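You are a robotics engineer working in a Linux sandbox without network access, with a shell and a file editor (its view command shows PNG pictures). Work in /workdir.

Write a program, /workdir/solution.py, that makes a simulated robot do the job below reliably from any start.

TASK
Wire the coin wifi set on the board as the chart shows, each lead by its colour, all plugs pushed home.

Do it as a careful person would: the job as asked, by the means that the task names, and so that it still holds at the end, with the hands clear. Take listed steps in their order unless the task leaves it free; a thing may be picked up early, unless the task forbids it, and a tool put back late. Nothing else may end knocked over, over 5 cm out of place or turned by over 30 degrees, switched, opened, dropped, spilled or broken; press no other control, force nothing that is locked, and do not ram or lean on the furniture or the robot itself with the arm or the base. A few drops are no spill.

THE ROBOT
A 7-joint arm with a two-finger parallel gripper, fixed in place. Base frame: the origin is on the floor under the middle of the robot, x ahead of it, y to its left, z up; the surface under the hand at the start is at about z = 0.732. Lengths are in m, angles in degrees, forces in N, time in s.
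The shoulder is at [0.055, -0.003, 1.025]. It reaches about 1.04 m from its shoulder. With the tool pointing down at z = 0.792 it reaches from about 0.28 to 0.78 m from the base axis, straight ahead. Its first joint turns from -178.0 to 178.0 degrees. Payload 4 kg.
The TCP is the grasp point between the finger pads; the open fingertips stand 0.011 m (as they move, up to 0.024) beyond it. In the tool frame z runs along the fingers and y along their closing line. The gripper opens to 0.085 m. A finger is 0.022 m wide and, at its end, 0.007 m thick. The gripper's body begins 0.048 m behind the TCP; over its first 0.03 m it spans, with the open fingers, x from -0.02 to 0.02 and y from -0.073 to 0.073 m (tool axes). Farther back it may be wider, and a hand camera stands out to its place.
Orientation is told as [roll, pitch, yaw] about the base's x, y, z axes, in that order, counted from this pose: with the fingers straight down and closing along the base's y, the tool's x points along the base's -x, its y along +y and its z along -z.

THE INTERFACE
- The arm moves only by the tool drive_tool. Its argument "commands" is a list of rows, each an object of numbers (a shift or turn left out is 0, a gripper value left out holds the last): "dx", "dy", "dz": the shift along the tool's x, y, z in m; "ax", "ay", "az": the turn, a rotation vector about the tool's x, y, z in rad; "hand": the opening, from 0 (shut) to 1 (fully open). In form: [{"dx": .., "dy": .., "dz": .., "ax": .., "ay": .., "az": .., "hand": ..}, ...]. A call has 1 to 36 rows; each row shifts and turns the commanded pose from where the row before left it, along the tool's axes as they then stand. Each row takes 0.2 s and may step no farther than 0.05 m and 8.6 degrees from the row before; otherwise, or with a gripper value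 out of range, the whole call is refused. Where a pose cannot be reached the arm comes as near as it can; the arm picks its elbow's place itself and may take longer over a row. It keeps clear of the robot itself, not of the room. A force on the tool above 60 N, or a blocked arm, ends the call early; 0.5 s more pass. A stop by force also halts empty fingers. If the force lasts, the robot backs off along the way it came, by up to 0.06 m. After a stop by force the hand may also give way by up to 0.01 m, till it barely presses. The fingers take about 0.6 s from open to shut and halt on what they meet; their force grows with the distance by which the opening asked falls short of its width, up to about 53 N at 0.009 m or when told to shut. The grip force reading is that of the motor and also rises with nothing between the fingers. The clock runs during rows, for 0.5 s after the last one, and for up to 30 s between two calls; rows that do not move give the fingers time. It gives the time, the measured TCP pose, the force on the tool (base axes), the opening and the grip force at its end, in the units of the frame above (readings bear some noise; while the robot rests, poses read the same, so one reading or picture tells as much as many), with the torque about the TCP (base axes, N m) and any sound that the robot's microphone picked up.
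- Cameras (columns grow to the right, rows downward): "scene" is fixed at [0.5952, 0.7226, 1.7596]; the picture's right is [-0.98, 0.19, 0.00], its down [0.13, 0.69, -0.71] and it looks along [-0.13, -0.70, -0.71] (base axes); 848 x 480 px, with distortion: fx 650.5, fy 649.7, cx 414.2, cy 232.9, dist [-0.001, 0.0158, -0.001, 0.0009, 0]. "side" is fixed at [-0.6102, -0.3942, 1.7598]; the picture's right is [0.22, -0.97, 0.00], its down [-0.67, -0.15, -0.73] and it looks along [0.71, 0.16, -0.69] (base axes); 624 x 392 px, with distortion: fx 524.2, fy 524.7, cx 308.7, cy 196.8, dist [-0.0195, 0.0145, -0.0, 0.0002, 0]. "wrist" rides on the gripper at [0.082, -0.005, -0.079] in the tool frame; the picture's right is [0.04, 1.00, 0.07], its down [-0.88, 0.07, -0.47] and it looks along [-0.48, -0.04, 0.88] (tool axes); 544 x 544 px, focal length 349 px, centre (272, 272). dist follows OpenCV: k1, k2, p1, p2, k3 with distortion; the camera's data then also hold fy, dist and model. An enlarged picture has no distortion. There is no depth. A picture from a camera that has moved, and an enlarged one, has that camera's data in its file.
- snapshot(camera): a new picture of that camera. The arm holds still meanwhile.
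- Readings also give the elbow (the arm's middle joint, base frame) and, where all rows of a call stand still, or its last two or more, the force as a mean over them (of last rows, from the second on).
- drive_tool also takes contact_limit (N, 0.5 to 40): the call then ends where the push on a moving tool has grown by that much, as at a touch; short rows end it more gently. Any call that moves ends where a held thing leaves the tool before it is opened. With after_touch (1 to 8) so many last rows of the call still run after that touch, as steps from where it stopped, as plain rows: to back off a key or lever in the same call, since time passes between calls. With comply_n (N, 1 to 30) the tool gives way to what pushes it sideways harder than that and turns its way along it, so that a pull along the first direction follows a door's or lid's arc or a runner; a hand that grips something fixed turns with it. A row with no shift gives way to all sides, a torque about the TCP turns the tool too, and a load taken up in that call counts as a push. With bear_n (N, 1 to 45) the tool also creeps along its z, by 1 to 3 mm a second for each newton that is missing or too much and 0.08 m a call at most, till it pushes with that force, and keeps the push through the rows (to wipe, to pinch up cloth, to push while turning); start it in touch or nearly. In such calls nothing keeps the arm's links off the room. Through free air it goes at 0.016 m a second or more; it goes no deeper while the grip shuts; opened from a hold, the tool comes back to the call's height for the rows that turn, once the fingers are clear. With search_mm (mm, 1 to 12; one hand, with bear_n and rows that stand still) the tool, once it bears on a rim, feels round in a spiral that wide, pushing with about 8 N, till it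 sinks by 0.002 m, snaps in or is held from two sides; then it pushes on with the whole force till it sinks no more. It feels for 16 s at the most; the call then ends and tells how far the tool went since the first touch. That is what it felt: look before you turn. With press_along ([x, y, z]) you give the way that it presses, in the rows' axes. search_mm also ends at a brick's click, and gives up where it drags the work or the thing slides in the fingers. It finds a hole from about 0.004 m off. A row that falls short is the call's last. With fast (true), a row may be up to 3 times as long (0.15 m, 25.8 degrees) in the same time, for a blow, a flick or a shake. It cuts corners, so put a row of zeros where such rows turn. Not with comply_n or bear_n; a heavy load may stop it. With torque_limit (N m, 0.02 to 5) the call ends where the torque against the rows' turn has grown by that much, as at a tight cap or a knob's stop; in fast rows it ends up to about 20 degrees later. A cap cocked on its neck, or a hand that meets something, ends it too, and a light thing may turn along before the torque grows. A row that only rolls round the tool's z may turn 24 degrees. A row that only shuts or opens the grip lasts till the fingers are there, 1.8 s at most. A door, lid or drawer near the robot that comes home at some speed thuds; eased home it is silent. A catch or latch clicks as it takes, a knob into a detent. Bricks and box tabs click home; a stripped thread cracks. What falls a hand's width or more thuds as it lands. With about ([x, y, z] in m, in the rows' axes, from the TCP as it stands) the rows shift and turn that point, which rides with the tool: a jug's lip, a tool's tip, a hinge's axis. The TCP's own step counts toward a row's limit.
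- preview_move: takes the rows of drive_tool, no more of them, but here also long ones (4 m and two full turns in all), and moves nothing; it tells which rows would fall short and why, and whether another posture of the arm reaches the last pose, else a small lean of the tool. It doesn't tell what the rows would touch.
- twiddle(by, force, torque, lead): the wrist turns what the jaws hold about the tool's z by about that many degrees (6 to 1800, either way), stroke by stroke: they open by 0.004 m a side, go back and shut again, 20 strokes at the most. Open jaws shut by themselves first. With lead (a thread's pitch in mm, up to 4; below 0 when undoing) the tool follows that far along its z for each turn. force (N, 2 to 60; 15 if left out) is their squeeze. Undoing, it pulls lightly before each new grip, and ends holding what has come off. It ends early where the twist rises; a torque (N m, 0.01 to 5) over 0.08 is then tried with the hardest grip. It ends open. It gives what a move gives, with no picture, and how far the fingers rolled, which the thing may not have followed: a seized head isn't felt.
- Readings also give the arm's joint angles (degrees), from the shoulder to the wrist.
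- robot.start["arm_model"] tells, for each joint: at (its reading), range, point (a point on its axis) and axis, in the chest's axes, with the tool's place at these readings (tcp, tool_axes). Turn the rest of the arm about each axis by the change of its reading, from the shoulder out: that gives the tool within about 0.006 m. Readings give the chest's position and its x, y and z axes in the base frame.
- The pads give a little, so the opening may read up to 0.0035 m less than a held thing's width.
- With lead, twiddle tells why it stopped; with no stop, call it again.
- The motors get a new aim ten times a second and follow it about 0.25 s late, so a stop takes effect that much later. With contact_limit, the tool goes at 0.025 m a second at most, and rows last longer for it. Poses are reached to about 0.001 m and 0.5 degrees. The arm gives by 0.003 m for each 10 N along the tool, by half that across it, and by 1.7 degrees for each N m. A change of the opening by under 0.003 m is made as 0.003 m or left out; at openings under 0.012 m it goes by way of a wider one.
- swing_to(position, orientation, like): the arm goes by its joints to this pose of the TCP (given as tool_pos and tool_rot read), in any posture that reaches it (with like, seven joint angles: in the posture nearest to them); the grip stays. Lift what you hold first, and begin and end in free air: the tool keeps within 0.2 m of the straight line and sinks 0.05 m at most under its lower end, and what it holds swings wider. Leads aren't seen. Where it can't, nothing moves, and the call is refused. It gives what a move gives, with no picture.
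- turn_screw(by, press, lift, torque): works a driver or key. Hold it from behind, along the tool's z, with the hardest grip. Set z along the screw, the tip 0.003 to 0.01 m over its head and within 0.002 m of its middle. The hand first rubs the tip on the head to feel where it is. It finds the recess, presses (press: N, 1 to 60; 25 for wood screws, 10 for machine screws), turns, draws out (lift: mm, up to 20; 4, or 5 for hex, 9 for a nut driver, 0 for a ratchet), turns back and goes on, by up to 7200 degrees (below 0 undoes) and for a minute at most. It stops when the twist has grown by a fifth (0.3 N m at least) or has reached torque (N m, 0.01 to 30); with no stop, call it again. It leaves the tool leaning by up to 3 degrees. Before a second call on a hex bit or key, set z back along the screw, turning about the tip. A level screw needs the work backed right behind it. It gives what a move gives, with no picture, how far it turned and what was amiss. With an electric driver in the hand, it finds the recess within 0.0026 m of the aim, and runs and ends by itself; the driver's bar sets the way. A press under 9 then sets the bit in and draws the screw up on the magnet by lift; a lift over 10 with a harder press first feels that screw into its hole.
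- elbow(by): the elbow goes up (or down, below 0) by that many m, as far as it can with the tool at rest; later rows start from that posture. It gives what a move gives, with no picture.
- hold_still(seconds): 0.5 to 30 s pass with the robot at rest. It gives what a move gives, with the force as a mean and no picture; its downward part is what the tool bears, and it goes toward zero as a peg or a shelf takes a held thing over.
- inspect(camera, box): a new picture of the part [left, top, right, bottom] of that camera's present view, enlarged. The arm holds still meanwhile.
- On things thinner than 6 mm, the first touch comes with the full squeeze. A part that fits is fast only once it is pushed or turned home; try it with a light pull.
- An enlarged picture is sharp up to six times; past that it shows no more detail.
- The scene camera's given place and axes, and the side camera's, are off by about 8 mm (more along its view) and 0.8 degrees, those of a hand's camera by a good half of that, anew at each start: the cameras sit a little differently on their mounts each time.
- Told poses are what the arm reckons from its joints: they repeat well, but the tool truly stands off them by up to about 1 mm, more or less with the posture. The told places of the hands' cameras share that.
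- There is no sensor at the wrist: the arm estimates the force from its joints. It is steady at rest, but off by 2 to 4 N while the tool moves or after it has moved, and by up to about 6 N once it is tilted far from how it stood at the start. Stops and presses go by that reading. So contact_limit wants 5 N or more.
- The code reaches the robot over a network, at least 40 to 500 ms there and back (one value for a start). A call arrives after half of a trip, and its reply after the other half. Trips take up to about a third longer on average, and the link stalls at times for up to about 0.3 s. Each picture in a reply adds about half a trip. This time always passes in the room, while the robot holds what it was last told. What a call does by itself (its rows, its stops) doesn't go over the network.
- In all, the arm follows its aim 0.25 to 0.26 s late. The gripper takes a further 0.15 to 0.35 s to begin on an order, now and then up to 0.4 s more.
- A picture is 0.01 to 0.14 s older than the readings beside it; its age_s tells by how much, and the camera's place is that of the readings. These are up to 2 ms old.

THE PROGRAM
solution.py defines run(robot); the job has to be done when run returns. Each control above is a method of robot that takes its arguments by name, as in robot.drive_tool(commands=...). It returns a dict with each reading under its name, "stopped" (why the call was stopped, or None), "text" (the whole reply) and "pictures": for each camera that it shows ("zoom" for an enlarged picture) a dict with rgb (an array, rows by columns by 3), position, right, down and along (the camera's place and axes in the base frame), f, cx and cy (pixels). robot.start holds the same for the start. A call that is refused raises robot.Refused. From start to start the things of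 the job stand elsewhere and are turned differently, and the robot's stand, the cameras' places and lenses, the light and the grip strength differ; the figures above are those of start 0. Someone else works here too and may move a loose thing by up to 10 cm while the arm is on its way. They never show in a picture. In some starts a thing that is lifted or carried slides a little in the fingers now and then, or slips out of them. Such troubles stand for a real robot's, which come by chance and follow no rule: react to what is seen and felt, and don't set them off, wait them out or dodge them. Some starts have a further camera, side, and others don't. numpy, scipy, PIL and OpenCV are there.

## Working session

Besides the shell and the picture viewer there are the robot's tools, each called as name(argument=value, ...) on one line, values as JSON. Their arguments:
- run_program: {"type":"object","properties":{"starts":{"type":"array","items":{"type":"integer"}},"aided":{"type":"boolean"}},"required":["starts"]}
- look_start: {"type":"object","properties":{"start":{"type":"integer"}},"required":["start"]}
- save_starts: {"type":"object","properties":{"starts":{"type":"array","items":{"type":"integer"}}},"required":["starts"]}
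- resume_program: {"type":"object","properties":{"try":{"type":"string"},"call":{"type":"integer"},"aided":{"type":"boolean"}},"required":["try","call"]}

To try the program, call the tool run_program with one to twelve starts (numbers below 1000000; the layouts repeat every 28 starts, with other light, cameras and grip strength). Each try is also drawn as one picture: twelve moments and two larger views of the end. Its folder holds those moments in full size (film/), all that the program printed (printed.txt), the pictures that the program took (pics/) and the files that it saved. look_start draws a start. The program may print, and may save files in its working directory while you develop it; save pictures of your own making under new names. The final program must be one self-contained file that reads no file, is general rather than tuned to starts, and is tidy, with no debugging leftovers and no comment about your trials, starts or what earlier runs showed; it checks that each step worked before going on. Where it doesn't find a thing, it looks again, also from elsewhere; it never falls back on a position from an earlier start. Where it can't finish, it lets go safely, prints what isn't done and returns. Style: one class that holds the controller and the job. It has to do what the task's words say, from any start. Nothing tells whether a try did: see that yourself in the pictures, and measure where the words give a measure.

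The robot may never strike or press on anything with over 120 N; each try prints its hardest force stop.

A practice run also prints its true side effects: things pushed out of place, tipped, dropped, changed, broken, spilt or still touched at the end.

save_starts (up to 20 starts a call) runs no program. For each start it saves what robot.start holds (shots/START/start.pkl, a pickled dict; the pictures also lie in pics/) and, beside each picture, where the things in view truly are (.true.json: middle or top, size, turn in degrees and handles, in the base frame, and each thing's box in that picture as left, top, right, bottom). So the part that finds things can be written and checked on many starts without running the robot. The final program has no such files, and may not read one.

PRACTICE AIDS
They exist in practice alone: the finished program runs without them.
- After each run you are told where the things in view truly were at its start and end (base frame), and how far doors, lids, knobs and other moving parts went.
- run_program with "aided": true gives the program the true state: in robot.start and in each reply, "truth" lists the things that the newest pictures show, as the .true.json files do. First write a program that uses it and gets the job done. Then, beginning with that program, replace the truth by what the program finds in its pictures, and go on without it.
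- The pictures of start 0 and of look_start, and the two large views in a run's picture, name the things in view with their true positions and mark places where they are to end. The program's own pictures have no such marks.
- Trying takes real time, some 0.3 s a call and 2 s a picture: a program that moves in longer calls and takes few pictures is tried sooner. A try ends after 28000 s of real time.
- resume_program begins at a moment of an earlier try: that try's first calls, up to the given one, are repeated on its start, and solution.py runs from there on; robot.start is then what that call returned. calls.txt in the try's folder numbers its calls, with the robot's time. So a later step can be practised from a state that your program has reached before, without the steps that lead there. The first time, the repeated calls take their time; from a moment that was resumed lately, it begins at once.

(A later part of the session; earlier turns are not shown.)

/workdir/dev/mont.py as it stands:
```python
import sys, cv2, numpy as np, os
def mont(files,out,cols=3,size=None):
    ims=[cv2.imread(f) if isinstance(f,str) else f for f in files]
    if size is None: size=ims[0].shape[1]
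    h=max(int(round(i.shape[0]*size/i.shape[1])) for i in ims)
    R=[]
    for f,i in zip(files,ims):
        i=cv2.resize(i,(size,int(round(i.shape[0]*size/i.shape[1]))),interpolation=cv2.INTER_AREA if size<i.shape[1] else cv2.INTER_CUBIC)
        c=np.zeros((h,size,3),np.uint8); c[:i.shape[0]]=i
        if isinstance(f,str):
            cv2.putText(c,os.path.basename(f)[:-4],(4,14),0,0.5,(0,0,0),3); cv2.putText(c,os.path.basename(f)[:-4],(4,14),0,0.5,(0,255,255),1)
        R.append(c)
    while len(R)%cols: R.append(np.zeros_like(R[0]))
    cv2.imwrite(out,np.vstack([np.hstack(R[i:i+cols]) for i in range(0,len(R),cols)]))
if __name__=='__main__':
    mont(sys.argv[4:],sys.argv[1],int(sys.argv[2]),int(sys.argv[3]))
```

```bash
cd /workdir; cat parts/p6_job.py; cat dev/t_dev.py; cat dev/off.py; cat b.sh lg
```

```text
    # ------------------------------------------------------------------ handling a plug

    def rise(self):
        if self.p[2] < self.origin[2] + CLEAR - 0.01:
            self.move(self.above(self.p), step=0.025)

    def pick(self, option):
        """Takes the plug; gives its middle and axes in the tool's frame."""
        hold, plug = option.hold, option.plug
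        self.grip(hold.opening)
        if not self.travel(self.above(hold.p), hold.R, option.rolls[0]):
            raise Setback("the hand can't be turned to the plug")
        if not self.align(hold.p + 0.025 * Z, hold.R):
            raise Setback("the plug is out of reach")
        view = self.picture(plug.middle, 0.07)
        upright = abs(plug.axes[2])
        seen = self.snap_outline([view], [self.tint(view, plug.colour)], plug, (2.5, 1.5, 0.8, 0.8),
                                 np.r_[1.5 - 1.4 * upright, 0.003, 0.003, 0.003])
        self.debug("pre", view, seen, plug)
        if seen.fit < 0.3 or np.linalg.norm(seen.middle - plug.middle) > 0.004:
            raise Setback("the plug has moved")
        shift = hold.R[:, 1] * ((seen.middle - plug.middle) @ hold.R[:, 1])
        p, middle = hold.p + shift, plug.middle + shift
        self.align(p + 0.006 * Z, hold.R)
        if hold.room < 0.003:
            self.move(self.p - 0.012 * Z, step=0.002, contact_limit=6)
            if self.p[2] > p[2] + 0.0035:
                raise Setback("something lies under the fingers")
            p = p * [1, 1, 0] + max(self.p[2] + 0.0006, p[2] - 0.001) * Z
        self.move(p, hold.R, step=0.003)
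        middle = (middle - self.p) @ hold.R * [1, 0, 1]
        self.grip(0.0)
        axis, up = plug.axis @ hold.R, hold.up @ hold.R
        across = up if hold.edgewise else Y
        held = Record(colour=plug.colour, kind=plug.kind, middle=middle, axes=np.stack([axis, across, np.cross(axis, across)], 1))
        self.debug("grip", hold, held)
        if abs(self.width - hold.gap) > 0.0014:
            self.grip(hold.opening)
            raise Setback("the plug is not properly in the fingers")
        return held

    def in_hand(self, held):
        """The held plug as the wrist camera now sees it, in the tool's frame."""
        plug = Record(colour=held.colour, kind=held.kind, middle=self.p + self.R @ held.middle, axes=self.R @ held.axes)
        view = self.picture(plug.middle, 0.07)
        view.width += 0.003
        closing = abs(held.axes[1])
        plug = self.snap_outline([view], [self.tint(view, plug.colour)], plug, (4, 3, 2, 1.2, 0.8, 0.8),
                                 np.r_[1, 1, 1, 0.002 + 0.05 * closing])
        self.debug("hand", view, plug, held)
        return Record(colour=held.colour, kind=held.kind, middle=(plug.middle - self.p) @ self.R, axes=self.R.T @ plug.axes, fit=plug.fit)

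    def ease(self, rest):
        """Takes the push off the tool."""
        for _ in range(5):
            if self.force[2] < rest[2] + 4:
                break
            self.move(self.p + (self.force - rest)[2] / 2200 * Z, step=0.005)

    def press(self, tip, mouth, length, search):
        """Pushes the plug down, feeling round for the opening; tells how deep it went."""
        rest, start = self.force, self.p
        self.drive([{}, {}], bear_n=40, search_mm=search, press_along=(-self.R[2]).tolist())
        depth = mouth[2] - (self.p + self.R @ tip)[2]
        self.debug("search", depth, self.force - rest, self.p - start)
        self.ease(rest)
        return depth

    def insert(self, held, option):
        """Pushes the held plug home; tells whether it snapped in."""
        length, mouth = PLUGS[held.kind][5] * MM * self.scale, self.sockets[option.socket]
        tip = held.middle + (BODY * self.scale / 2 + length) * held.axes[:, 0]
        R = spin(np.cross(option.R @ held.axes[:, 0], -Z)) @ option.R
        ahead, snaps = unit(R[:, 2] * [1, 1, 0]), self.sounds.count("snap")
        for offset in (-0.5 * MM, -3 * MM, 2.5 * MM):
            if not self.align(mouth + offset * ahead + 0.003 * Z - R @ tip, R):
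                return False
            depth = self.press(tip, mouth, length, 4)
            if self.sounds.count("snap") == snaps and depth > 0.004:
                self.grip(option.hold.gap + 0.006)
                self.move(self.p + 0.005 * Z, settle=1)
                self.grip(0.0)
                tip = tip - 0.005 * self.R[2]
                self.press(tip, mouth, length, 1)
            if self.sounds.count("snap") > snaps:
                return True
            self.move(self.p + max(0.0, mouth[2] + 0.005 - (self.p + self.R @ tip)[2]) * Z, step=0.005)
        return False

    def withdraw(self, opening):
        """Lets go of a seated plug and slides the fingers out from under its cable."""
        self.grip(opening)
        self.follow([self.backed(self.p, self.R, back) for back in (0.03, 0.07, 0.11)], 0.012)
        self.rise()

    def put_back(self, option):
        """Carries the plug back along its way and lays it down."""
        reached = np.argmin([np.linalg.norm(p - self.p) for p, _ in option.route])
        self.follow(option.route[reached::-1] + [(option.hold.p + 0.025 * Z, option.hold.R)], 0.02)
        self.move(self.p - 0.022 * Z, step=0.003, contact_limit=6)
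        self.grip(option.hold.opening + 0.004)

    def draw_out(self, colour, plug, socket, leads):
        """Takes a lead by its cable and lays its loose end on a free part of the table."""
        goal, anchor = self.free_place(colour, socket, leads), self.anchor(colour)
        for pinch in self.pinches(colour, plug, leads)[:8]:
            end = goal.middle - goal.axis * (pinch.span if plug else 0.03)
            if not plug and anchor is not None:
                end -= goal.axis * max(0, np.linalg.norm((end - anchor)[:2]) - max(pinch.span, 0.09))
            yaw = (heading(goal.axis) - heading(pinch.axis) + 180) % 360 - 180
            drift = heading(pinch.p - self.shoulder) - heading(end - self.shoulder)
            roll = np.clip(pinch.roll + drift + np.clip(yaw, -100, 100), -140, 140)
            R = turn(Z, roll - drift - pinch.roll) @ pinch.R
            level = self.origin[2] + (0.16 if self.local(pinch.p)[1] > -0.075 else max(0.08, self.local(pinch.p)[2] + 0.02))
            corners = [np.r_[pinch.p[:2], level], np.r_[end[:2], min(level, self.origin[2] + 0.11)]]
            way = [(corners[0], pinch.R)] + self.route(corners, pinch.R, pinch.roll, R, roll, 0.015, 6)
            way.append((np.r_[end[:2], self.origin[2] + 0.04], R))
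            if not self.can_follow(pinch.p, pinch.R, pinch.roll, way):
                continue
            self.failed.append(pinch.middle)
            self.grip(0.016)
            if self.travel(self.above(pinch.p), pinch.R, pinch.roll) and self.align(pinch.p + 0.02 * Z, pinch.R):
                if not self.move(pinch.p - 0.003 * Z, step=0.003, contact_limit=6):
                    self.move(self.p + 0.5 * MM * Z)
                self.grip(0.0)
                self.debug("pinch", pinch, goal)
                self.drive(self.rows(way, 0.015), contact_limit=12)
                self.grip(0.022)
            return

    def loose_plugs(self, colour):
        """The plugs of a lead that are not in a socket, and the points of all leads round them."""
        free = [socket for socket in CHART[colour] if socket not in self.seated]
        kinds = sorted({SOCKETS[socket][2] for socket in free})
        for extent in ([self.extents.pop(colour)] if colour in self.extents else []) + [(-0.33, 0.33)]:
            views, leads = self.survey(*extent)
            for other in CHART:
                if other not in self.extents and extent[1] - extent[0] > 0.6 and self.anchor(other) is None:
                    ends = self.spot_plugs(views, other, [SOCKETS[CHART[other][0]][2]], leads[other])[:2]
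                    if len(ends) == 2:
                        self.extents[other] = sorted(self.local(plug.middle)[0] for plug in ends)
            plugs = [plug for plug in self.spot_plugs(views, colour, kinds, leads[colour])
                     if all(np.linalg.norm(plug.middle - self.sockets[socket] - 0.02 * Z) > 0.025 for socket in self.seated)]
            plugs = plugs[:len(free)]
            self.debug("survey", views, leads, plugs)
            if len(plugs) == len(free) and plugs[-1].score > 0.72:
                places = [self.local(plug.middle)[0] for plug in plugs]
                self.extents[colour] = min(places), max(places)
                break
        return plugs, {name: self.thin(points) for name, points in leads.items()}

    def plan(self, colour, patience):
        """Finds a loose plug of the lead and a way to bring it to a socket; shifts the lead if there is none."""
        free = [socket for socket in CHART[colour] if socket not in self.seated]
        plugs, leads = self.loose_plugs(colour)
        pairs = []
        for plug in plugs:
            other = next((other for other in plugs if other is not plug), None)
            doubt = 4 * max(0, 0.88 - plug.score) + sum(np.linalg.norm(plug.middle - spot) < 0.01 for spot in self.failed)
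            costs = {socket: 0.5 * free.index(socket) + self.tow(plug, socket, other)[0] + self.effort(self.laid_flat(plug), socket, leads)
                     if other else 0 for socket in free if SOCKETS[socket][2] == plug.kind}
            pairs.append(Record(cost=doubt + min(costs.values()), plug=plug, socket=min(costs, key=costs.get), other=other))
        awkward = []
        for pair in sorted(pairs, key=lambda pair: pair.cost):
            self.failed.append(pair.plug.middle)
            plug, views = self.measure(pair.plug)
            self.debug("measure", views, plug, pairs)
            if plug.fit < 0.35:
                continue
            socket = pair.socket if SOCKETS[pair.socket][2] == plug.kind else next(s for s in free if s != pair.socket)
            for name, points in leads.items():
                close = self.thin(self.trace(views, name))
                leads[name] = np.vstack([points[np.linalg.norm(points - plug.middle, axis=1) > 0.04],
                                         close[np.linalg.norm(close - plug.middle, axis=1) <= 0.04]])
            options = self.options(plug, socket, leads)
            option = self.choose([option for option in options if option.cost < patience], pair.other and self.tow(plug, socket, pair.other)[1], leads)
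            self.debug("plan", plug, socket, leads, options, option)
            if option:
                return option
            awkward.append((plug, socket))
        self.draw_out(colour, *(awkward[0] if awkward else (None, free[0])), leads)
        raise Setback("its plug did not lie so that it could be taken")

    def connect(self, colour, patience):
        """Brings one more plug of this lead home."""
        option = self.plan(colour, patience)
        held = self.pick(option)
        self.in_hand(held)
        arrived = self.follow(option.route, 0.02)
        if self.width < option.hold.gap - 0.004:
            self.grip(0.025)
            raise Setback("the plug slipped out of the fingers")
        self.in_hand(held)
        if not (arrived and self.insert(held, option)):
            self.put_back(option)
            raise Setback("the plug did not go in")
        self.seated.add(option.socket)
        self.withdraw(option.hold.gap + 0.009)
        x, reach = self.local(self.sockets[option.socket])[0], LENGTHS[colour] / 2 - 0.05
        self.extents[colour] = (x + np.clip(np.mean(self.extents.get(colour, x)) - x, -reach, reach),) * 2
        self.debug("seated", option.socket)

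    # ------------------------------------------------------------------ the job

    def check_sockets(self):
        """Looks at every plug that was pushed home."""
        for pair in zip(list(DEVICES)[::2], list(DEVICES)[1::2]):
            x, views = np.mean([DEVICES[name][0] for name in pair]) * MM, {name: [] for name in pair}
            for side, back in ((-0.15, 0.06), (0, 0.2), (0.15, 0.06)):
                self.look(self.place(x, -0.01, 0.055), self.place(x + side, -back, 0.33))
                for name in pair:
                    views[name].append(self.picture(self.place(DEVICES[name][0] * MM, -0.01, 0.06), 0.14))
            self.debug("check", views)

    def work(self):
        if not self.find_board():
            print("Not done: the board was not found.")
            return
        for attempt in range(2):
            for colour, sockets in CHART.items():
                setbacks = 0
                while setbacks < 3 and not self.seated >= set(sockets):
                    try:
                        self.connect(colour, 3 + 1.5 * setbacks + attempt)
                    except Setback as reason:
                        print(f"The {colour} lead: {reason}.")
                        setbacks += 1
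                        self.rise()
                        self.debug("setback", colour, reason)
        self.check_sockets()
        for colour, sockets in CHART.items():
            for socket in set(sockets) - self.seated:
                print(f"Not done: the {colour} lead is not in {socket}.")


def run(robot):
    Wiring(robot).work()


import pickle, time, traceback, zlib
cv2.setNumThreads(1)
np.set_printoptions(suppress=True, linewidth=220, precision=1)
PAL = dict(white=(255,255,255),orange=(0,140,255),red=(0,0,255),green=(0,255,0),purple=(255,0,200),yellow=(0,255,255),blue=(255,80,0))
class Counter:
    def __init__(s, robot): s.r=robot; s.n=0; s.start=robot.start; s.Refused=robot.Refused; s.log=None; s.truth=[]
    def __getattr__(s, name):
        def f(**kw):
            s.n+=1
            try: o=getattr(s.r,name)(**kw)
            except s.Refused as e:
                s.log('REFUSED',name,str(e)[:150]); raise
            if name!='preview_move':
                if o.get('stopped') and 'contact_limit' not in kw: s.log('STOP',name,o['stopped'][:150],o.get('joint angles'))
                for k in o:
                    if 'reach' in k: s.log('REACH',o[k],o.get('joint angles'))
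                    if 'heard' in k: s.log('heard',name,o[k])
                if o.get('truth'): s.truth=o['truth']
                if name=='elbow': s.log('elbow',s.j,o.get('joint angles'))
                s.j=o.get('joint angles')
            elif 'fall short' in o['text']: s.log('preview',o['text'][:260].replace('\n',' '))
            return o
        return f
class Dev(Wiring):
    def __init__(s, robot):
        s.t0=time.time(); s.lf=open('log.txt','w'); r=Counter(robot); r.log=s.log; super().__init__(r)
    def log(s,*a):
        print(f"{s.robot.n} t{s.reply['time']:.0f}",*a,file=s.lf,flush=True)
    def dump(s,tag,*a):
        st={k:v for k,v in vars(s).items() if k not in('robot','lf','reply','t0')}
        open(f'{s.robot.n:04d}_{tag}.pkz','wb').write(zlib.compress(pickle.dumps((st,a)),1))
    def flat(s,v):
        if not hasattr(v,'tiles'): return v.rgb[:,:,::-1].copy()
        n=len(v.layers['red']); im=np.zeros((n,n,3),np.uint8)
        for t in v.tiles:
            w=cv2.warpAffine(t.rgb[:,:,::-1],np.c_[np.eye(2)*v.f/t.f,v.centre-t.centre*v.f/t.f],(n,n)); im=np.where(im.any(-1,keepdims=True),im,w)
        return im
    def draw(s,v,p,im=None,col=(0,0,0)):
        im=s.flat(v) if im is None else im
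        for x in s.project(v,s.silhouette(v,p)[0]): cv2.circle(im,tuple((x*4).astype(int).tolist()),5,col,-1,cv2.LINE_AA,2)
        h=cv2.convexHull(s.project(v,p.middle+s.scale*s.shapes[p.kind][3]@p.axes.T).astype(np.int32)); cv2.polylines(im,[h],True,col,1)
        return im
    def save(s,tag,ims): cv2.imwrite(f'{s.robot.n:04d}_{tag}.jpg',np.hstack(ims))
    def pl(s,p): return f"{p.colour} {p.kind} {s.local(p.middle)*1000} yaw {heading(p.axis@s.axes):.0f} pitch {np.degrees(np.arcsin(p.axis[2])):.0f}"+(f" roll {np.degrees(np.arcsin(p.axes[2,1])):.0f} fit {p.fit:.2f}" if hasattr(p,'fit') else f" score {p.score:.2f}")
    def tr(s,p):
        ce=p.middle+p.axis*(PLUGS[p.kind][5]-9)/2000*s.scale
        for t in s.robot.truth:
            if t['name']==p.colour+' plug' and np.linalg.norm(t['centre']-ce)<0.03:
                return f" TRUE err {(ce-t['centre'])@p.axes*1000} yaw {(heading(p.axis)-t['yaw']-90+180)%360-180:.1f} tilt {np.degrees(np.arcsin(p.axis[2]))+90-t['tilt']:.1f} ({t['tilt']})"
        return ''
    def debug(s,tag,*a):
        try: s.dbg(tag,*a)
        except Exception: s.log('DEBUG FAIL',tag,traceback.format_exc())
    def dbg(s,tag,*a):
        if tag=='survey':
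            V,L,P=a; s.log(tag,len(V),' | '.join(s.pl(p) for p in P)); s.dump(tag,*a); ims=[]
            for v in V[1::2]:
                im=s.flat(v)
                for p in P:
                    u,w=s.project(v,np.array([p.middle+.02*p.axis,p.middle+0.045*p.axis])).astype(int).tolist(); cv2.arrowedLine(im,u,w,(255,255,0),2)
                ims.append(im[:660])
            s.save(tag,ims)
        elif tag=='measure':
            V,p,pairs=a; s.log(tag,s.pl(p),s.tr(p),[float(round(q.cost,1)) for q in pairs]); s.save(tag,[s.draw(v,p) for v in V]); s.dump(tag,*a)
        elif tag=='plan':
            p,so,L,O,o=a; s.dump(tag,p,so,L,o)
            s.log(tag,so,len(O),f'NONE best {O[0].cost if O else 9:.1f}' if o is None else f"cost {o.cost:.2f} slant {o.hold.slant:.0f} clutter {o.hold.clutter:.1f} open {o.hold.opening*1000:.0f} room {o.hold.room*1000:.1f} edge {o.hold.edgewise} rolls {np.array(o.rolls)} swerve {o.swerve} cam {'B' if o.hold.R[:,0]@p.axis<0 else 'A'} yz {o.hold.R[2,1]:.2f}")
        elif tag=='pre':
            v,seen,p=a; s.log(tag,f'{seen.fit:.2f}',(seen.middle-p.middle)@p.axes*1000,s.joints); s.save(tag,[s.draw(v,seen)])
        elif tag=='grip':
            h,held=a; s.log(tag,f'w {s.width*1000:.1f} gap {h.gap*1000:.1f} dp',(s.p-h.p)*1000,s.force)
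        elif tag=='hand':
            v,p,h=a; s.log(tag,f'{p.fit:.2f} w {s.width*1000:.1f}',((p.middle-s.p)@s.R-h.middle)@h.axes*1000,np.degrees(Rotation.from_matrix(h.axes.T@s.R.T@p.axes).as_rotvec()),s.tr(p),s.joints.round(),s.force); s.save(tag,[s.draw(v,p)]); s.dump(tag,*a)
        elif tag=='search':
            d,f,m=a; s.log(tag,f'depth {d*1000:.1f}',f@s.axes,m@s.axes*1000,{k:v for k,v in s.reply.items() if k not in s.robot.start and k not in('heard','truth','force mean')},s.reply['stopped'])
        elif tag=='pinch':
            p,g=a; s.log(tag,f'cost {p.cost:.1f} w {s.width*1000:.1f}',s.local(p.middle)*1000,'span',round(p.span,3),'goal',s.local(g.middle)*1000,round(heading(g.axis@s.axes)),round(g.cost,1))
        elif tag=='check': s.dump(tag,*a)
        elif tag=='press':
            d,l,m=a; s.log(tag,' '.join(f'{x*1000:.1f}:{y:.0f}' for x,y in zip(d,l)),m@s.axes*1000)
        elif tag in('seated','setback'):
            s.log(tag.upper(),*a); s.dump('state'); s.scene(tag)
        else: s.log(tag,*a)
    def scene(s,tag):
        v=s.view(s.robot.start['pictures']['scene']) if 'scene' in s.robot.start['pictures'] else s.sc
        s.sc=v
        q=s.project(v,np.array([s.place(x,y,z) for x in(-.37,.4) for y in(-.25,.06) for z in (0,.12)])); h,w=v.rgb.shape[:2]
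        box=[int(x) for x in np.r_[np.maximum(q.min(0),0),np.minimum(q.max(0),[w,h])]]
        s.save(tag,[s.robot.inspect(camera='scene',box=box)['pictures']['zoom']['rgb'][:,:,::-1]])
    def find_board(s):
        ok=super().find_board(); s.log('board',ok,s.origin*1000,heading(s.axes[:,0]),s.scale,s.mount*1000); s.dump('state'); return ok
def run(robot):
    d=Dev(robot)
    try:
        with contextlib.redirect_stdout(open('out.txt','w')): d.work()
    except Exception:
        d.log(traceback.format_exc()); print(traceback.format_exc()[-300:])
    import resource; d.log('END',len(d.seated),f'wall {time.time()-d.t0:.0f} cpu {time.process_time():.0f} MB',resource.getrusage(0).ru_maxrss//1024); print('seated',len(d.seated),'pops',d.sounds.count('pop'))
import sys,os,glob,pickle,time,types
sys.path.insert(0,'/workdir/dev')
import numpy as np,cv2
from mont import mont
np.set_printoptions(suppress=True,linewidth=200,precision=3)
src=''.join(open(f).read() for f in sorted(glob.glob('/workdir/parts/p*.py')))
open('/workdir/dev/main.py','w').write(src)
from main import *
def make(start):
    r=types.SimpleNamespace(start=start); return Wiring(r)
PAL=dict(white=(255,255,255),orange=(0,140,255),red=(0,0,255),green=(0,255,0),purple=(255,0,200),yellow=(0,255,255),blue=(255,80,0))
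def loadd(i):
    D=pickle.load(open(f'/workdir/dev/d{i}.pkl','rb')); w=make(D['start']); w.__dict__.update(D['state']); return w,D
def maskim(v):
    im=(cv2.resize(flat(v),v.layers['red'].shape).mean(-1,keepdims=True).repeat(3,-1)*0.35).astype(np.uint8)
    for c,m in v.layers.items(): im[m>150]=PAL[c]
    return im
def drawplug(w,v,p,im=None):
    im=v.rgb[:,:,::-1].copy() if im is None else im
    for x in w.project(v,w.silhouette(v,p)[0]): cv2.circle(im,tuple((x*4).astype(int)),5,(0,0,0),-1,cv2.LINE_AA,2)
    h=cv2.convexHull(w.project(v,p.middle+w.scale*w.shapes[p.kind][3]@p.axes.T).astype(np.int32)); cv2.polylines(im,[h],True,(0,0,255),1)
    return im
def flat(v):
    if not hasattr(v,'tiles'): return v.rgb[:,:,::-1].copy()
    n=len(v.layers['red']); im=np.zeros((n,n,3),np.uint8)
    for t in v.tiles:
        w=cv2.warpAffine(t.rgb[:,:,::-1],np.c_[np.eye(2)*v.f/t.f,v.centre-t.centre*v.f/t.f],(n,n)); im=np.where(im.any(-1,keepdims=True),im,w)
    return im
import zlib
_st=pickle.load(open('/workdir/shots/0/start.pkl','rb'))
def ld(f):
    st,a=pickle.loads(zlib.decompress(open(f if f[0]=='/' else '/workdir/runs/'+f,'rb').read())); w=make(_st); w.__dict__.update(st); w.debug=lambda *a:None; return w,a
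def files(run,tag): return sorted(glob.glob(f'/workdir/runs/{run}/*_{tag}.pkz'))
def cloud(w,p,L,r=0.05,n=300):
    ims=[]
    a=unit(p.axis*[1,1,0]); A=np.stack([a,np.cross(Z,a),Z],1)
    for k in (1,2):
        im=np.full((n if k==1 else n//2,n,3),60,np.uint8); c0=np.array([n/2,len(im)/2+(k-1)*40])
        for c,P in L.items():
            q=(P-p.middle)@A; q=q[(abs(q)<r).all(1)]
            for x in (c0+q[:,[0,k]]*[1,-1]*n/2/r).astype(int): cv2.circle(im,tuple(x.tolist()),1,PAL[c],-1)
        for part in w.shapes[p.kind]:
            q=(w.scale*part@p.axes.T)@A; cv2.polylines(im,[cv2.convexHull((c0+q[:,[0,k]]*[1,-1]*n/2/r).astype(np.int32))],True,(0,0,0),1)
        ims.append(im)
    return np.vstack(ims)
import json
def pic(w,run,n):
    f=glob.glob(f'/workdir/runs/{run}/pics/{n:03d}_*.png')[0]; j=json.load(open(f[:-3]+'json')); j={k:np.array(v) if isinstance(v,list) else v for k,v in j.items()}
    j['rgb']=cv2.imread(f)[:,:,::-1].copy(); return w.view(j,w.mount)
#!/bin/sh
cd /workdir; cat parts/p*.py dev/t_dev.py "$@" > solution.py && python3 -m py_compile solution.py && (python3 -m pyflakes solution.py 2>/dev/null | head)
#!/bin/bash
# lg run from to
awk -v a=$2 -v b=$3 '$1+0>=a && $1+0<=b' /workdir/runs/$1/log.txt | grep -v "STOP drive_tool stopped in row [0-9]*: it sank" | sed -E 's/ t[0-9]+//; s/ +/ /g; s/\[ /[/g; s/\. / /g; s/stopped in row//; s/; the commanded pose is now the measured one//; s/ \(the readings are from after the stop\)//; s/ \(1 is at the shoulder\)//' | cut -c1-${4:-190}
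```

```bash
cd /workdir; ls runs; for r in runs/009*; do echo == $r; grep -E "SETBACK|SEATED" $r/log.txt | sed -E 's/ t[0-9]+//; s/SEATED /+/; s/SETBACK /-/; s/its plug did not lie so that it could be taken/lie/; s/the plug is not properly in the fingers/grip/; s/the plug did not go in/notin/; s/something lies under the fingers/under/; s/the plug slipped out of the fingers/slip/; s/the plug has moved/moved/' | tr '\n' ';'; echo; done
```

```text
003_start0
004_start0
005_start0
006_start0
007_start1
007_start12
007_start15
007_start17
007_start2
007_start20
008_start0
008_start2
009_start0
009_start1
009_start12
009_start15
009_start20
009_start3
009_start4
009_start5
== runs/009_start0
142 +controller 5V;176 -white grip;223 +supply 5V;290 +supply 12VB;339 +injector 12V;391 +supply 12VA;443 +router 12V;530 +controller LAN;568 -green lie;616 +injector DATA;672 +controller COIN;708 -purple under;782 -purple notin;832 +coin PULSE;890 +injector OUT;927 -yellow lie;962 -yellow lie;998 -yellow lie;1057 +router LAN;1091 -blue lie;1140 +controller WAN;1175 -yellow lie;1226 +aerial LAN;
== runs/009_start1
139 -white notin;181 -white grip;242 +supply 5V;277 -white lie;344 +supply 12VB;420 -orange notin;481 +injector 12V;584 -red notin;661 -red notin;768 -red notin;841 -green lie;913 -green lie;978 -green under;1064 -purple notin;1152 +controller COIN;1206 -purple lie;1302 -purple notin;1359 -yellow lie;1414 +aerial LAN;1451 -yellow lie;1487 -yellow lie;1545 +router LAN;1582 -blue grip;1615 -blue lie;1677 -blue lie;1741 -white lie;1778 -white lie;1815 -white lie;1927 -red notin;2020 -red notin;2128 -red notin;2196 -green grip;2253 -green moved;2312 -green moved;2349 -purple grip;2429 -purple notin;2467 -purple grip;2517 +injector OUT;2568 -blue lie;2617 -blue lie;2667 -blue lie;
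== runs/009_start12
114 +supply 5V;150 -white lie;187 -white lie;224 -white lie;284 +supply 12VB;333 +injector 12V;383 +supply 12VA;415 -red moved;494 -red notin;544 +router 12V;590 +injector DATA;622 -green lie;659 -green grip;699 -green grip;780 +coin PULSE;813 -purple lie;886 +controller COIN;941 +aerial LAN;992 +injector OUT;1105 +router LAN;1141 -blue lie;1178 -blue lie;1213 -blue lie;1289 -white notin;1324 -white lie;1364 -white grip;1400 -green lie;1431 -green moved;1482 +controller LAN;1533 +controller WAN;
== runs/009_start15
144 -white notin;196 +controller 5V;234 -white grip;267 -white lie;322 +supply 12VB;376 +injector 12V;438 -red notin;523 -red notin;573 +supply 12VA;623 +router 12V;678 +controller LAN;729 +injector DATA;787 +coin PULSE;874 -purple notin;951 +controller COIN;1035 +aerial LAN;1070 -yellow lie;1123 +injector OUT;1195 +router LAN;1269 +controller WAN;1304 -white lie;1339 -white lie;1375 -white lie;
== runs/009_start20
155 -white notin;219 +supply 5V;256 -white lie;289 -white moved;353 +supply 12VB;409 +injector 12V;460 +supply 12VA;517 +router 12V;598 +controller LAN;631 -green lie;667 -green lie;702 -green lie;764 +controller COIN;826 -purple notin;874 +coin PULSE;935 +aerial LAN;981 +injector OUT;1039 +router LAN;1075 -blue lie;1111 -blue lie;1147 -blue lie;1183 -white lie;1250 -white lie;1303 -white lie;1338 -green lie;1373 -green lie;1405 -green lie;1441 -blue lie;1477 -blue lie;1512 -blue lie;
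== runs/009_start3
115 +supply 5V;159 +controller 5V;255 +supply 12VB;333 +injector 12V;386 +supply 12VA;437 +router 12V;488 +controller LAN;538 +injector DATA;586 +controller COIN;640 +coin PULSE;692 +injector OUT;745 +aerial LAN;797 +controller WAN;846 +router LAN;
== runs/009_start4
112 +supply 5V;194 -white notin;229 -white lie;270 -white grip;325 +supply 12VB;375 +injector 12V;426 +supply 12VA;481 -red lie;533 -red lie;576 -red lie;628 +injector DATA;662 -green grip;700 -green grip;735 -green grip;818 +controller COIN;870 +coin PULSE;921 -yellow lie;975 +aerial LAN;1010 -yellow lie;1069 +injector OUT;1129 +router LAN;1178 +controller WAN;1242 -white lie;1292 -white lie;1344 -white lie;1407 +router 12V;1440 -green lie;1477 -green grip;1515 -green grip;
== runs/009_start5
120 +supply 5V;156 -white grip;192 -white grip;231 -white grip;290 +supply 12VB;326 -orange under;365 -orange under;403 -orange under;449 -red lie;524 +supply 12VA;560 -red under;599 -red under;653 +controller LAN;689 -green grip;727 -green grip;767 -green grip;829 +controller COIN;868 -purple grip;952 -purple notin;1014 -purple lie;1075 +injector OUT;1127 +aerial LAN;1175 -blue lie;1223 -blue lie;1271 -blue lie;1303 -white lie;1339 -white lie;1375 -white lie;1439 -orange lie;1474 -orange lie;1510 -orange lie;1550 -red grip;1601 +router 12V;1640 -green grip;1679 -green grip;1709 -green moved;1751 -purple lie;1794 -purple lie;1844 -purple lie;1893 -blue lie;1941 -blue lie;1989 -blue lie;
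```

```bash
cd /workdir; ./lg 009_start1 85 140 230; echo; ./lg 009_start15 100 144 230
```

```text
88 measure white usb-a [180 -151.2 4.9] yaw 156 pitch 0 roll 2 fit 0.69 TRUE err [0 -0.4 0.9] yaw 0.3 tilt 0.0 (90) [1.2, 2.5]
89 preview would fall short: row 25 (row 25: joint 4 at its end; short by 0.018 m and 5.0 degrees; another posture of the arm reaches the last pose)
90 preview would fall short: row 24, 25, 26, 27 (row 24: joint 4, 5 at its end; short by 0.027 m and 7.0 degrees; another posture of the arm reaches the last pose)
91 plan supply 5V 21 cost 0.94 slant 45 clutter 0.0 open 24 room 1.7 edge False rolls [98.4 173.6] swerve 0 cam A yz -0.00
100 pre 0.86 [-0.2 0.5 0 ] [-100.3 64.2 -24 75.4 -19.5 66.5 128.8]
105 grip w 15.3 gap 15.1 dp [-0.2 1.1 -0.7] [3.1 -1.5 0.6]
106 hand 0.54 w 15.3 [0.1 -0.3 -0 ] [-0 -0.1 0 ] TRUE err [0.7 -0.4 -1.1] yaw 0.2 tilt -0.3 (90) [-100 67 -24 75 -19 64 130.] [3.1 -1.5 0.6]
111 hand 0.29 w 15.3 [-0.1 -0.3 -0.1] [-0 -0.1 0 ] TRUE err [0.1 0.6 -0.3] yaw 33.5 tilt -0.9 (1) [-12 39 14 129 -0 -31 167.] [2.8 -0.6 1.9]
116 search depth 2.1 [4.4 11.3 4.3] [0.7 3.7 -5.2] {'mean force': [2.52, -0.12, 8.86], "joints allow a turn about the tool's z of": [360.0, -130.0], 'the tool went since the first touch': [0.0024, -0.0025, -0.0016]} None
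123 search depth 3.8 [-11.8 6.2 5.5] [1.6 -3.6 -7.7] {'mean force': [1.37, -1.26, 9.16], "joints allow a turn about the tool's z of": [360.0, -140.0], 'the tool went since the first touch': [-0.004, 0.0009, -0.0022]} None
130 search depth 3.0 [3.2 0.4 11.3] [0 -0.8 -6.8] {'mean force': [2.21, -0.63, 8.31], "joints allow a turn about the tool's z of": [360.0, -140.0], 'the tool went since the first touch': [-0.0007, 0.0003, -0.0014]} None
139 SETBACK white the plug did not go in

106 pre 0.59 [0.3 0.4 0 ] [-22.4 47.3 20.1 110.1 63.9 19.4 38.4]
111 grip w 12.7 gap 12.2 dp [0.4 0 1.4] [1.2 -1 1.7]
112 hand 0.38 w 12.7 [0.1 -0.1 0.2] [-0 -0.1 0 ] TRUE err [-1 -0.4 1.1] yaw 1.5 tilt -0.4 (90) [-20 51 24 110 67 15 33.] [1.2 -1 1.7]
117 hand 0.28 w 12.7 [0 0.1 0 ] [-0 -0.6 0 ] TRUE err [-1 0.6 1.2] yaw 6.9 tilt -1.3 (2) [16 59 45 122 9 -42 -49.] [-1.2 -0.6 5.4]
119 search depth 2.8 [-3.8 7.8 7 ] [1.4 -2.4 -6.2] {'mean force': [-1.64, 0.1, 11.77], "joints allow a turn about the tool's z of": [290.0, -320.0], 'the tool went since the first touch': [-0.0023, -0.0001, -0.0026]} None
126 search depth 2.9 [-9 2.4 6.2] [0.5 1.1 -6.8] {'mean force': [-2.01, -0.3, 11.63], "joints allow a turn about the tool's z of": [290.0, -320.0], 'the tool went since the first touch': [0.001, -0.0008, -0.0026]} None
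131 search depth 4.2 [-1 0.1 1.2] [-1.1 -10.6 -11.9] {'mean force': [-2.35, 0.27, 16.6], "joints allow a turn about the tool's z of": [280.0, -310.0], 'the tool went since the first touch': [-0.0087, 0.0064, -0.0084], ' 2': 'it sa
135 search depth 4.8 [0.7 -2.8 8.9] [-0.6 -0.2 -0.5] {'mean force': [-2.95, 2.24, 12.54], "joints allow a turn about the tool's z of": [280.0, -310.0], 'the tool went since the first touch': [0.0003, 0.0004, -0.0002]} None
144 SETBACK white the plug did not go in
```

```bash
cd /workdir; python3 dev/mont.py pics/a.png 4 400 runs/009_start1/0106_hand.jpg runs/009_start1/0111_hand.jpg runs/009_start15/0112_hand.jpg runs/009_start15/0117_hand.jpg $(for r in 009_start1:420 009_start1:584 009_start1:1064 009_start15:438 009_start15:874 009_start20:155 009_start20:826 009_start4:194 009_start12:494 009_start5:952 009_start0:782 009_start1:1302; do d=${r%:*}; n=${r#*:}; ls runs/$d/*_hand.jpg | awk -v n=$n -F/ '{k=substr($3,1,4)+0; if(k<n) f=$0} END{print f}'; done)
```

```text
(no output)
```

View /workdir/pics/a.png

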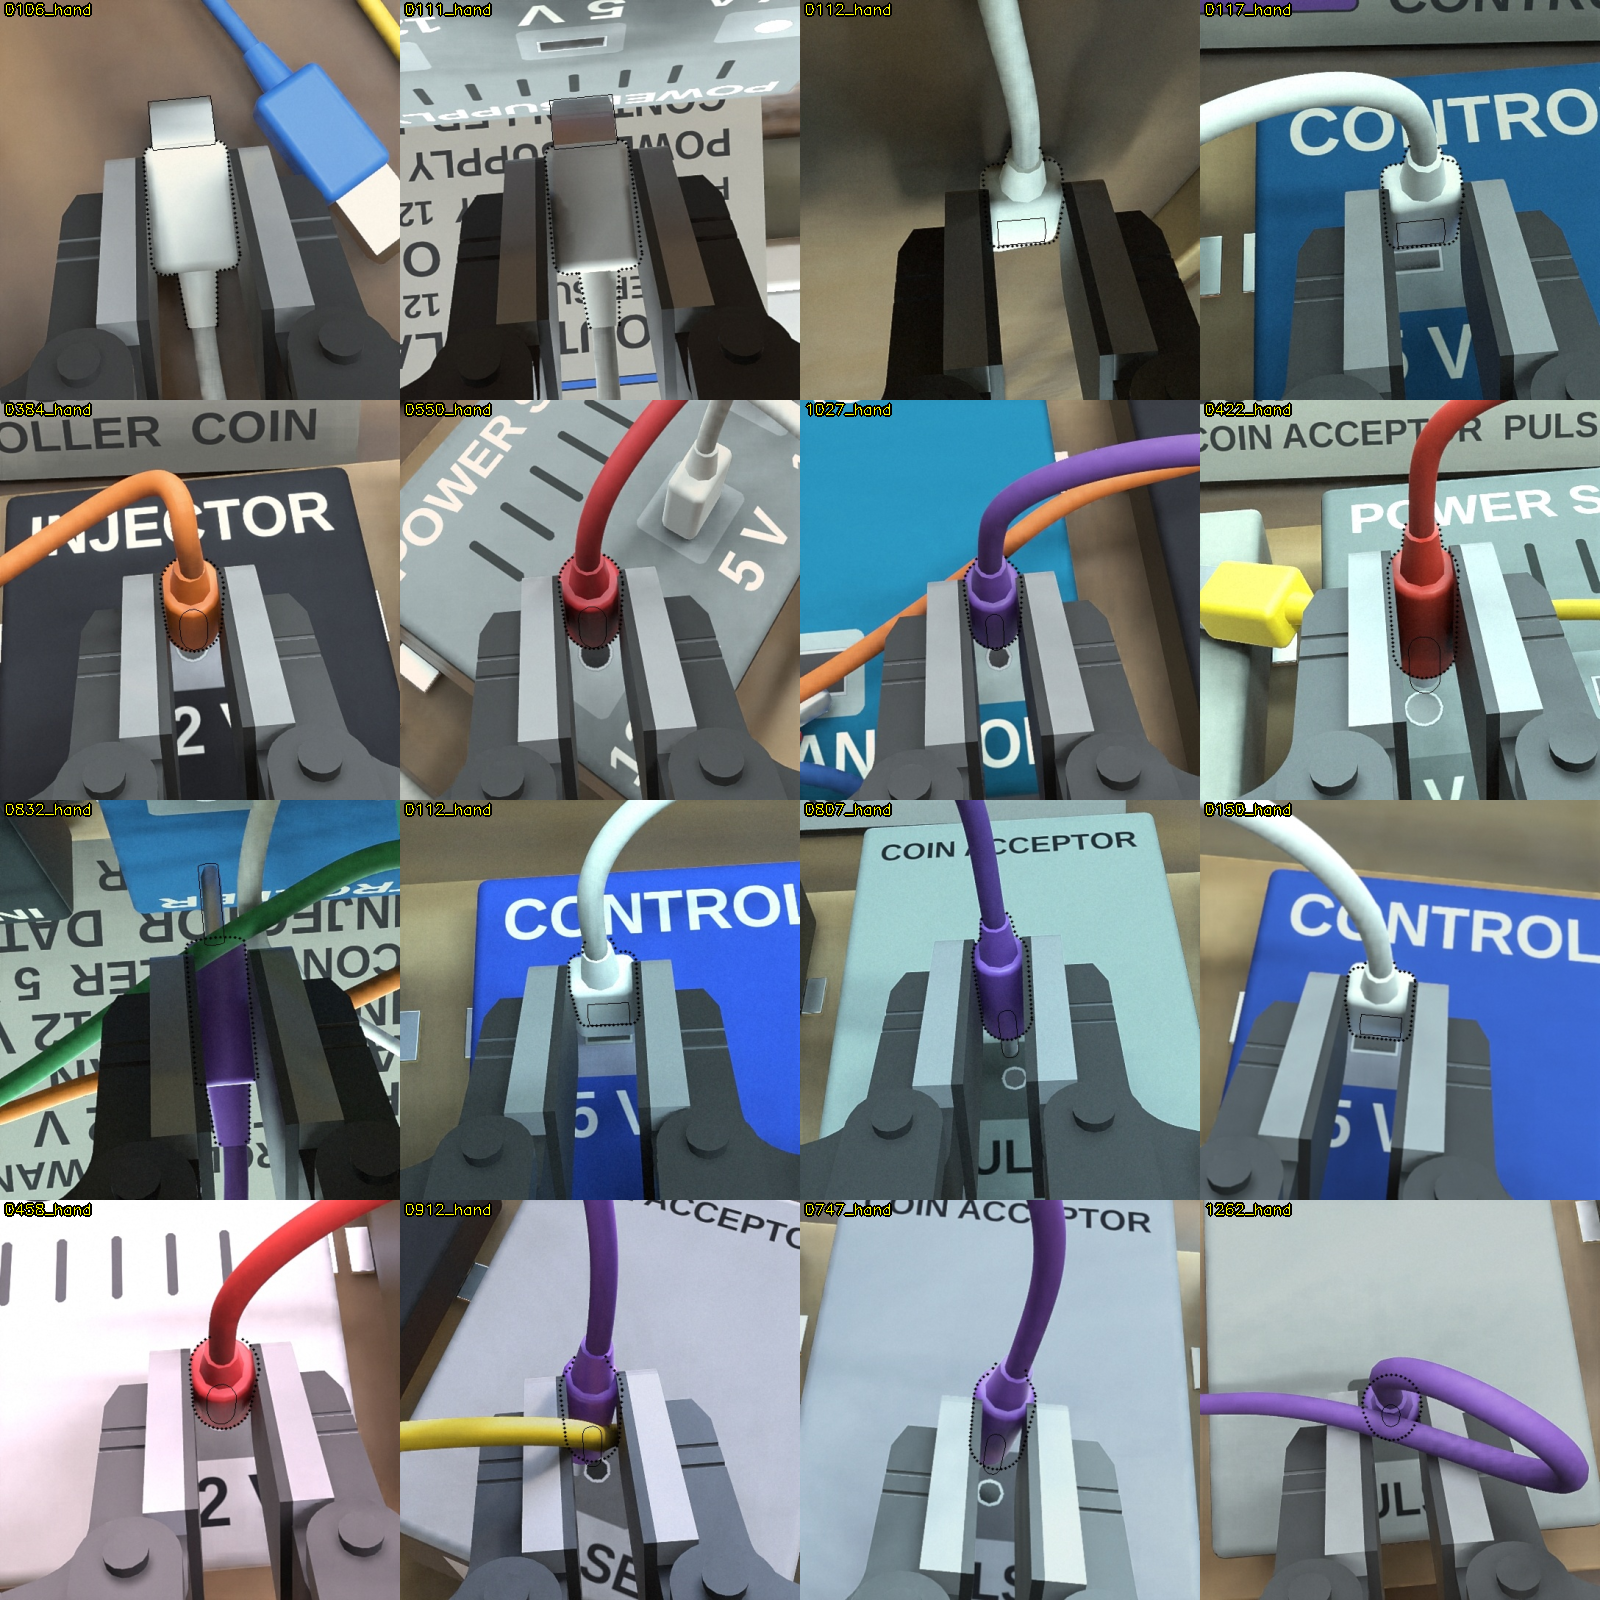

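```bash
cd /workdir; f(){ echo "== $1"; ./lg 009_$1 $2 $3 400 | grep -E "plan|grip|hand|search|STOP|heard" | sed -E "s/\"joints allow[^]]*\], //; s/'the tool went since the first touch'/went/; s/'mean force'/mf/; s/TRUE err/T/" | cut -c1-200; }; f start1 345 420; f start1 482 584; f start1 979 1064; f start20 80 155;  f start12 416 494
```

```text
== start1
367 plan injector 12V 55 cost 0.41 slant 55 clutter 0.0 open 20 room 0.7 edge False rolls [-120.7 19.4] swerve 0 cam B yz 0.00
378 grip w 10.4 gap 10.6 dp [0.3 0.2 0.1] [1.4 -0.5 2.3]
379 hand 0.60 w 10.4 [0.1 -0.4 0.2] [0 -0.1 -0 ] T [1.6 -0.7 -0.3] yaw 6.4 tilt 0.8 (92) [-36 52 -15 109 -62 30 -40.] [1.4 -0.5 2.3]
384 hand 0.56 w 10.4 [0 -0.4 -0 ] [0 -0.1 -0 ] T [0.3 -0.2 -1 ] yaw -23.7 tilt 0.3 (0) [-99 65 -51 118 -6 -31 61.] [1.2 -1 0.6]
386 search depth 4.7 [0.7 -1.4 5.9] [0.3 -3.2 -8.2] {mf: [2.15, -0.26, 8.0], went: [-0.0032, 0.0018, -0.0029]} None
391 search depth 14.2 [-0.8 1.5 9.4] [-0.7 -0.1 -7.6] {mf: [2.42, -0.33, 8.14], went: [-0.0001, 0.0003, 0.0]} None
396 search depth 14.2 [4.6 -0.5 8 ] [-0.1 0.3 -17.6] {mf: [2.44, -0.91, 8.34], went: [-0.0003, -0.0002, -0.0001]} None
401 search depth 20.9 [0.2 -1.2 6.7] [0.3 1.9 -5.6] {mf: [1.75, 0.04, 7.89], went: [0.0012, -0.0004, 0.0]} None
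406 search depth 20.9 [2.3 1.8 8.3] [-9.4 -3.3 -24.2] {mf: [2.37, -0.97, 7.87], went: [0.0027, 0.0102, 0.0]} None
411 search depth 26.0 [-3.3 -1.8 6.7] [0.1 0.4 -3.2] {mf: [2.13, -2.03, 7.89], went: [0.0001, -0.0003, -0.0001]} None
== start1
534 plan supply 12VA 100 cost 0.33 slant 55 clutter 0.0 open 20 room -1.0 edge False rolls [-52.9 -62 ] swerve -50 cam B yz -0.48
544 grip w 9.9 gap 10.6 dp [1 0.5 1.4] [2.3 -1.1 0.6]
545 hand 0.66 w 9.9 [-0.1 -0.5 -0.5] [-0 -0.1 0 ] T [1.4 -1.2 -0 ] yaw 87.2 tilt -0.2 (74) [-62 49 -19 111 -44 26 9.] [2.3 -1.1 0.6]
550 hand 0.64 w 10.4 [-0.1 -0.4 -0.3] [-0 -0.2 0 ] T [1.7 -1.2 0.3] yaw 83.3 tilt -0.6 (1) [38 68 58 97 5 31 -95.] [1 -4 0.6]
552 search depth 4.7 [-1.3 -0.7 10.9] [2.9 0.3 -7.8] {mf: [2.2, -1.0, 8.96], went: [-0.0014, -0.0021, -0.0023]} None
557 search depth 8.4 [-1.8 -0.9 2.1] [-3.8 0.4 -7.7] {mf: [1.75, -0.1, 21.04], went: [0.0025, 0.0032, -0.0077], ' 2': 'it sank and bears again, or is held from two sides'} stopped in row 2: it sank an
560 search depth 5.3 [-1.4 6.6 10.2] [5.8 -7.6 -8.8] {mf: [2.13, -1.1, 8.7], went: [-0.0097, -0.001, -0.0003]} None
565 search depth 15.5 [0.5 -3.3 8.3] [0.3 -0.6 -10.1] {mf: [0.5, -0.16, 9.31], went: [0.0001, 0.0001, 0.0]} None
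572 search depth 20.5 [1 2.2 -0.2] [-5.3 4.3 -24.7] {mf: [2.72, 0.07, 12.39], went: [0.0051, 0.0015, -0.0061], ' 2': 'it sank and bears again, or is held from two sides'} stopped in row 2: it sank and
576 search depth 25.4 [-0.7 -3.3 9.2] [0.7 0.6 -4.5] {mf: [1.96, -1.18, 9.04], went: [0.0003, -0.0006, 0.0]} None
== start1
1010 plan controller COIN 72 cost 0.22 slant 55 clutter 0.0 open 19 room 0.8 edge False rolls [-50.3 12.8] swerve 0 cam B yz 0.00
1022 grip w 9.2 gap 9.6 dp [0 0.2 0.8] [0.5 -0.5 0.6]
1023 hand 0.62 w 9.2 [0.1 -0.1 0.3] [-0 -0.6 0 ] [-79 56 -4 87 -18 67 -25.] [0.5 -0.5 0.6]
1027 hand 0.54 w 9.2 [-0 -0.6 -0.2] [-0 -0.1 0 ] [-85 57 -39 132 2 -49 40.] [2.2 -1.1 0.1]
1031 search depth 6.5 [2.9 1.8 7.3] [-2.8 0.9 -9.7] {mf: [2.48, -0.69, 7.36], went: [0.002, 0.0026, -0.0035]} None
1036 STOP drive_tool  2: the held thing left the tool [-79.4, 59.6, -34.4, 134.1, 0.6, -57.8, 36.2]
1036 search depth 12.6 [0.4 -2.1 2.4] [2.9 -1.3 -4.8] {mf: [3.65, -0.4, 6.9], went: [-0.0026, -0.0017, -0.0049], ' 2': 'the held thing left the tool'} stopped in row 2: the held thing left the tool; t
1042 search depth 20.1 [5.9 3.8 6.1] [-0.9 -9.4 -22.8] {mf: [2.06, -3.35, 7.42], went: [-0.0071, 0.0055, -0.0001]} None
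1047 search depth 25.2 [-0.5 -4.6 10.1] [-0 -0.1 -2.9] {mf: [2.55, -0.07, 7.86], went: [-0.0003, 0.0, -0.0001]} None
1052 search depth 24.9 [2.6 -0.3 -0.6] [0.4 -5.7 -28.9] {mf: [1.69, 1.68, 9.45], went: [-0.0043, 0.0025, -0.0154], ' 2': 'it sank and bears again, or is held from two sides'} stopped in row 2: it sank
1056 search depth 29.7 [2.2 -1.5 10.2] [0.2 0 -4.5] {mf: [1.92, -2.46, 7.66], went: [-0.0002, 0.0001, -0.0001]} None
== start20
90 plan controller 5V 36 cost 0.42 slant 55 clutter 0.0 open 22 room 0.4 edge False rolls [100.6 -0.5] swerve 0 cam B yz 0.00
106 grip w 11.6 gap 11.6 dp [0 0.3 -0.1] [0.7 0.9 0.7]
107 hand 0.56 w 11.6 [0.2 -0.6 0.5] [-0 -0.6 0 ] T [0.8 -1.1 0.4] yaw 0.1 tilt 0.8 (90) [-59 59 -3 80 46 57 51.] [0.7 0.9 0.7]
112 hand 0.18 w 11.6 [0.1 -0.2 0 ] [-0 0 0.] T [-0.2 0.6 -0.8] yaw 101.4 tilt -3.8 (4) [-22 57 35 111 20 -41 -42.] [-1.7 -1.6 -0.6]
114 search depth 4.0 [4.6 -1.1 7.5] [-5.3 -2 -7.2] {mf: [-1.53, -1.23, 5.99], went: [0.0021, 0.0057, -0.0049]} None
119 search depth 13.7 [0.2 1.3 8.8] [0 1.9 -7.1] {mf: [-2.06, -0.5, 6.61], went: [0.0003, -0.0005, -0.0001]} None
125 search depth 13.9 [-0.6 -2.5 8.6] [-9.1 2.6 -17.4] {mf: [-1.44, -0.15, 5.46], went: [0.0074, 0.0047, -0.0001]} None
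131 search depth 18.8 [-3.2 1.9 9.6] [-0.1 1.3 -4.3] {mf: [0.33, 0.59, 6.0], went: [0.0, 0.0003, -0.0001]} None
139 search depth 18.9 [2.6 -0.8 9.1] [-6.3 5.4 -22.8] {mf: [-2.46, 0.81, 6.42], went: [0.0073, 0.0015, -0.0001]} None
145 search depth 23.5 [1.8 0.6 9.5] [-0 0.8 -3.2] {mf: [-2.09, -0.38, 5.55], went: [0.0, -0.0002, -0.0001]} None
== start12
438 plan router 12V 165 cost 0.16 slant 50 clutter 0.1 open 20 room 2.0 edge False rolls [9.6 -25.6] swerve 0 cam B yz 0.34
453 grip w 10.9 gap 11.0 dp [0.5 0.7 -0.9] [-1.9 0.5 0.5]
454 hand 0.62 w 10.9 [0 0.5 0 ] [-0 0 0.] T [-0.1 -0.7 -0.6] yaw 3.8 tilt -0.6 (43) [21 43 22 116 26 14 -29.] [-1.9 0.5 0.5]
458 hand 0.71 w 10.9 [0.1 0.6 0.3] [-0 -0.5 0 ] T [1 0.2 0.2] yaw 2.7 tilt -1.6 (2) [64 58 54 125 8 -23 -64.] [-0.5 -1.1 0.3]
463 search depth 6.1 [-2.6 8.5 6.3] [0.7 -2 -8.7] {mf: [-0.07, -1.28, 8.41], went: [-0.0028, -0.0006, -0.0042]} None
468 search depth 9.5 [-2.2 -0.4 6.2] [-0.1 -0 -1 ] {mf: [-1.22, 0.64, 8.45], went: [0.0, 0.0, -0.0011]} None
474 search depth 16.3 [1.6 -0.4 2 ] [0.3 -0.1 -20.3] {mf: [-2.79, -0.77, 8.65], went: [-0.0003, -0.0001, -0.0127], ' 2': 'it sank and bears again, or is held from two sides'} stopped in row 2: it sank
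477 STOP drive_tool  1: the held thing left the tool [61.0, 60.7, 47.7, 127.6, -3.5, -33.2, -54.2]
478 search depth 21.5 [1 1.8 10 ] [-0 -0.3 -4.6] {mf: [-0.66, -1.42, 7.84], went: [-0.0002, 0.0, -0.0001]} None
482 search depth 22.0 [-1.9 -2.2 6.8] [-4.2 3.4 -25.1] {mf: [-1.28, 1.69, 7.35], went: [0.0044, 0.003, 0.0]} None
487 search depth 27.0 [1.2 1.3 8.5] [-0 -0.4 -3.2] {mf: [-1.05, -0.48, 8.06], went: [-0.0003, 0.0002, -0.0001]} None
```

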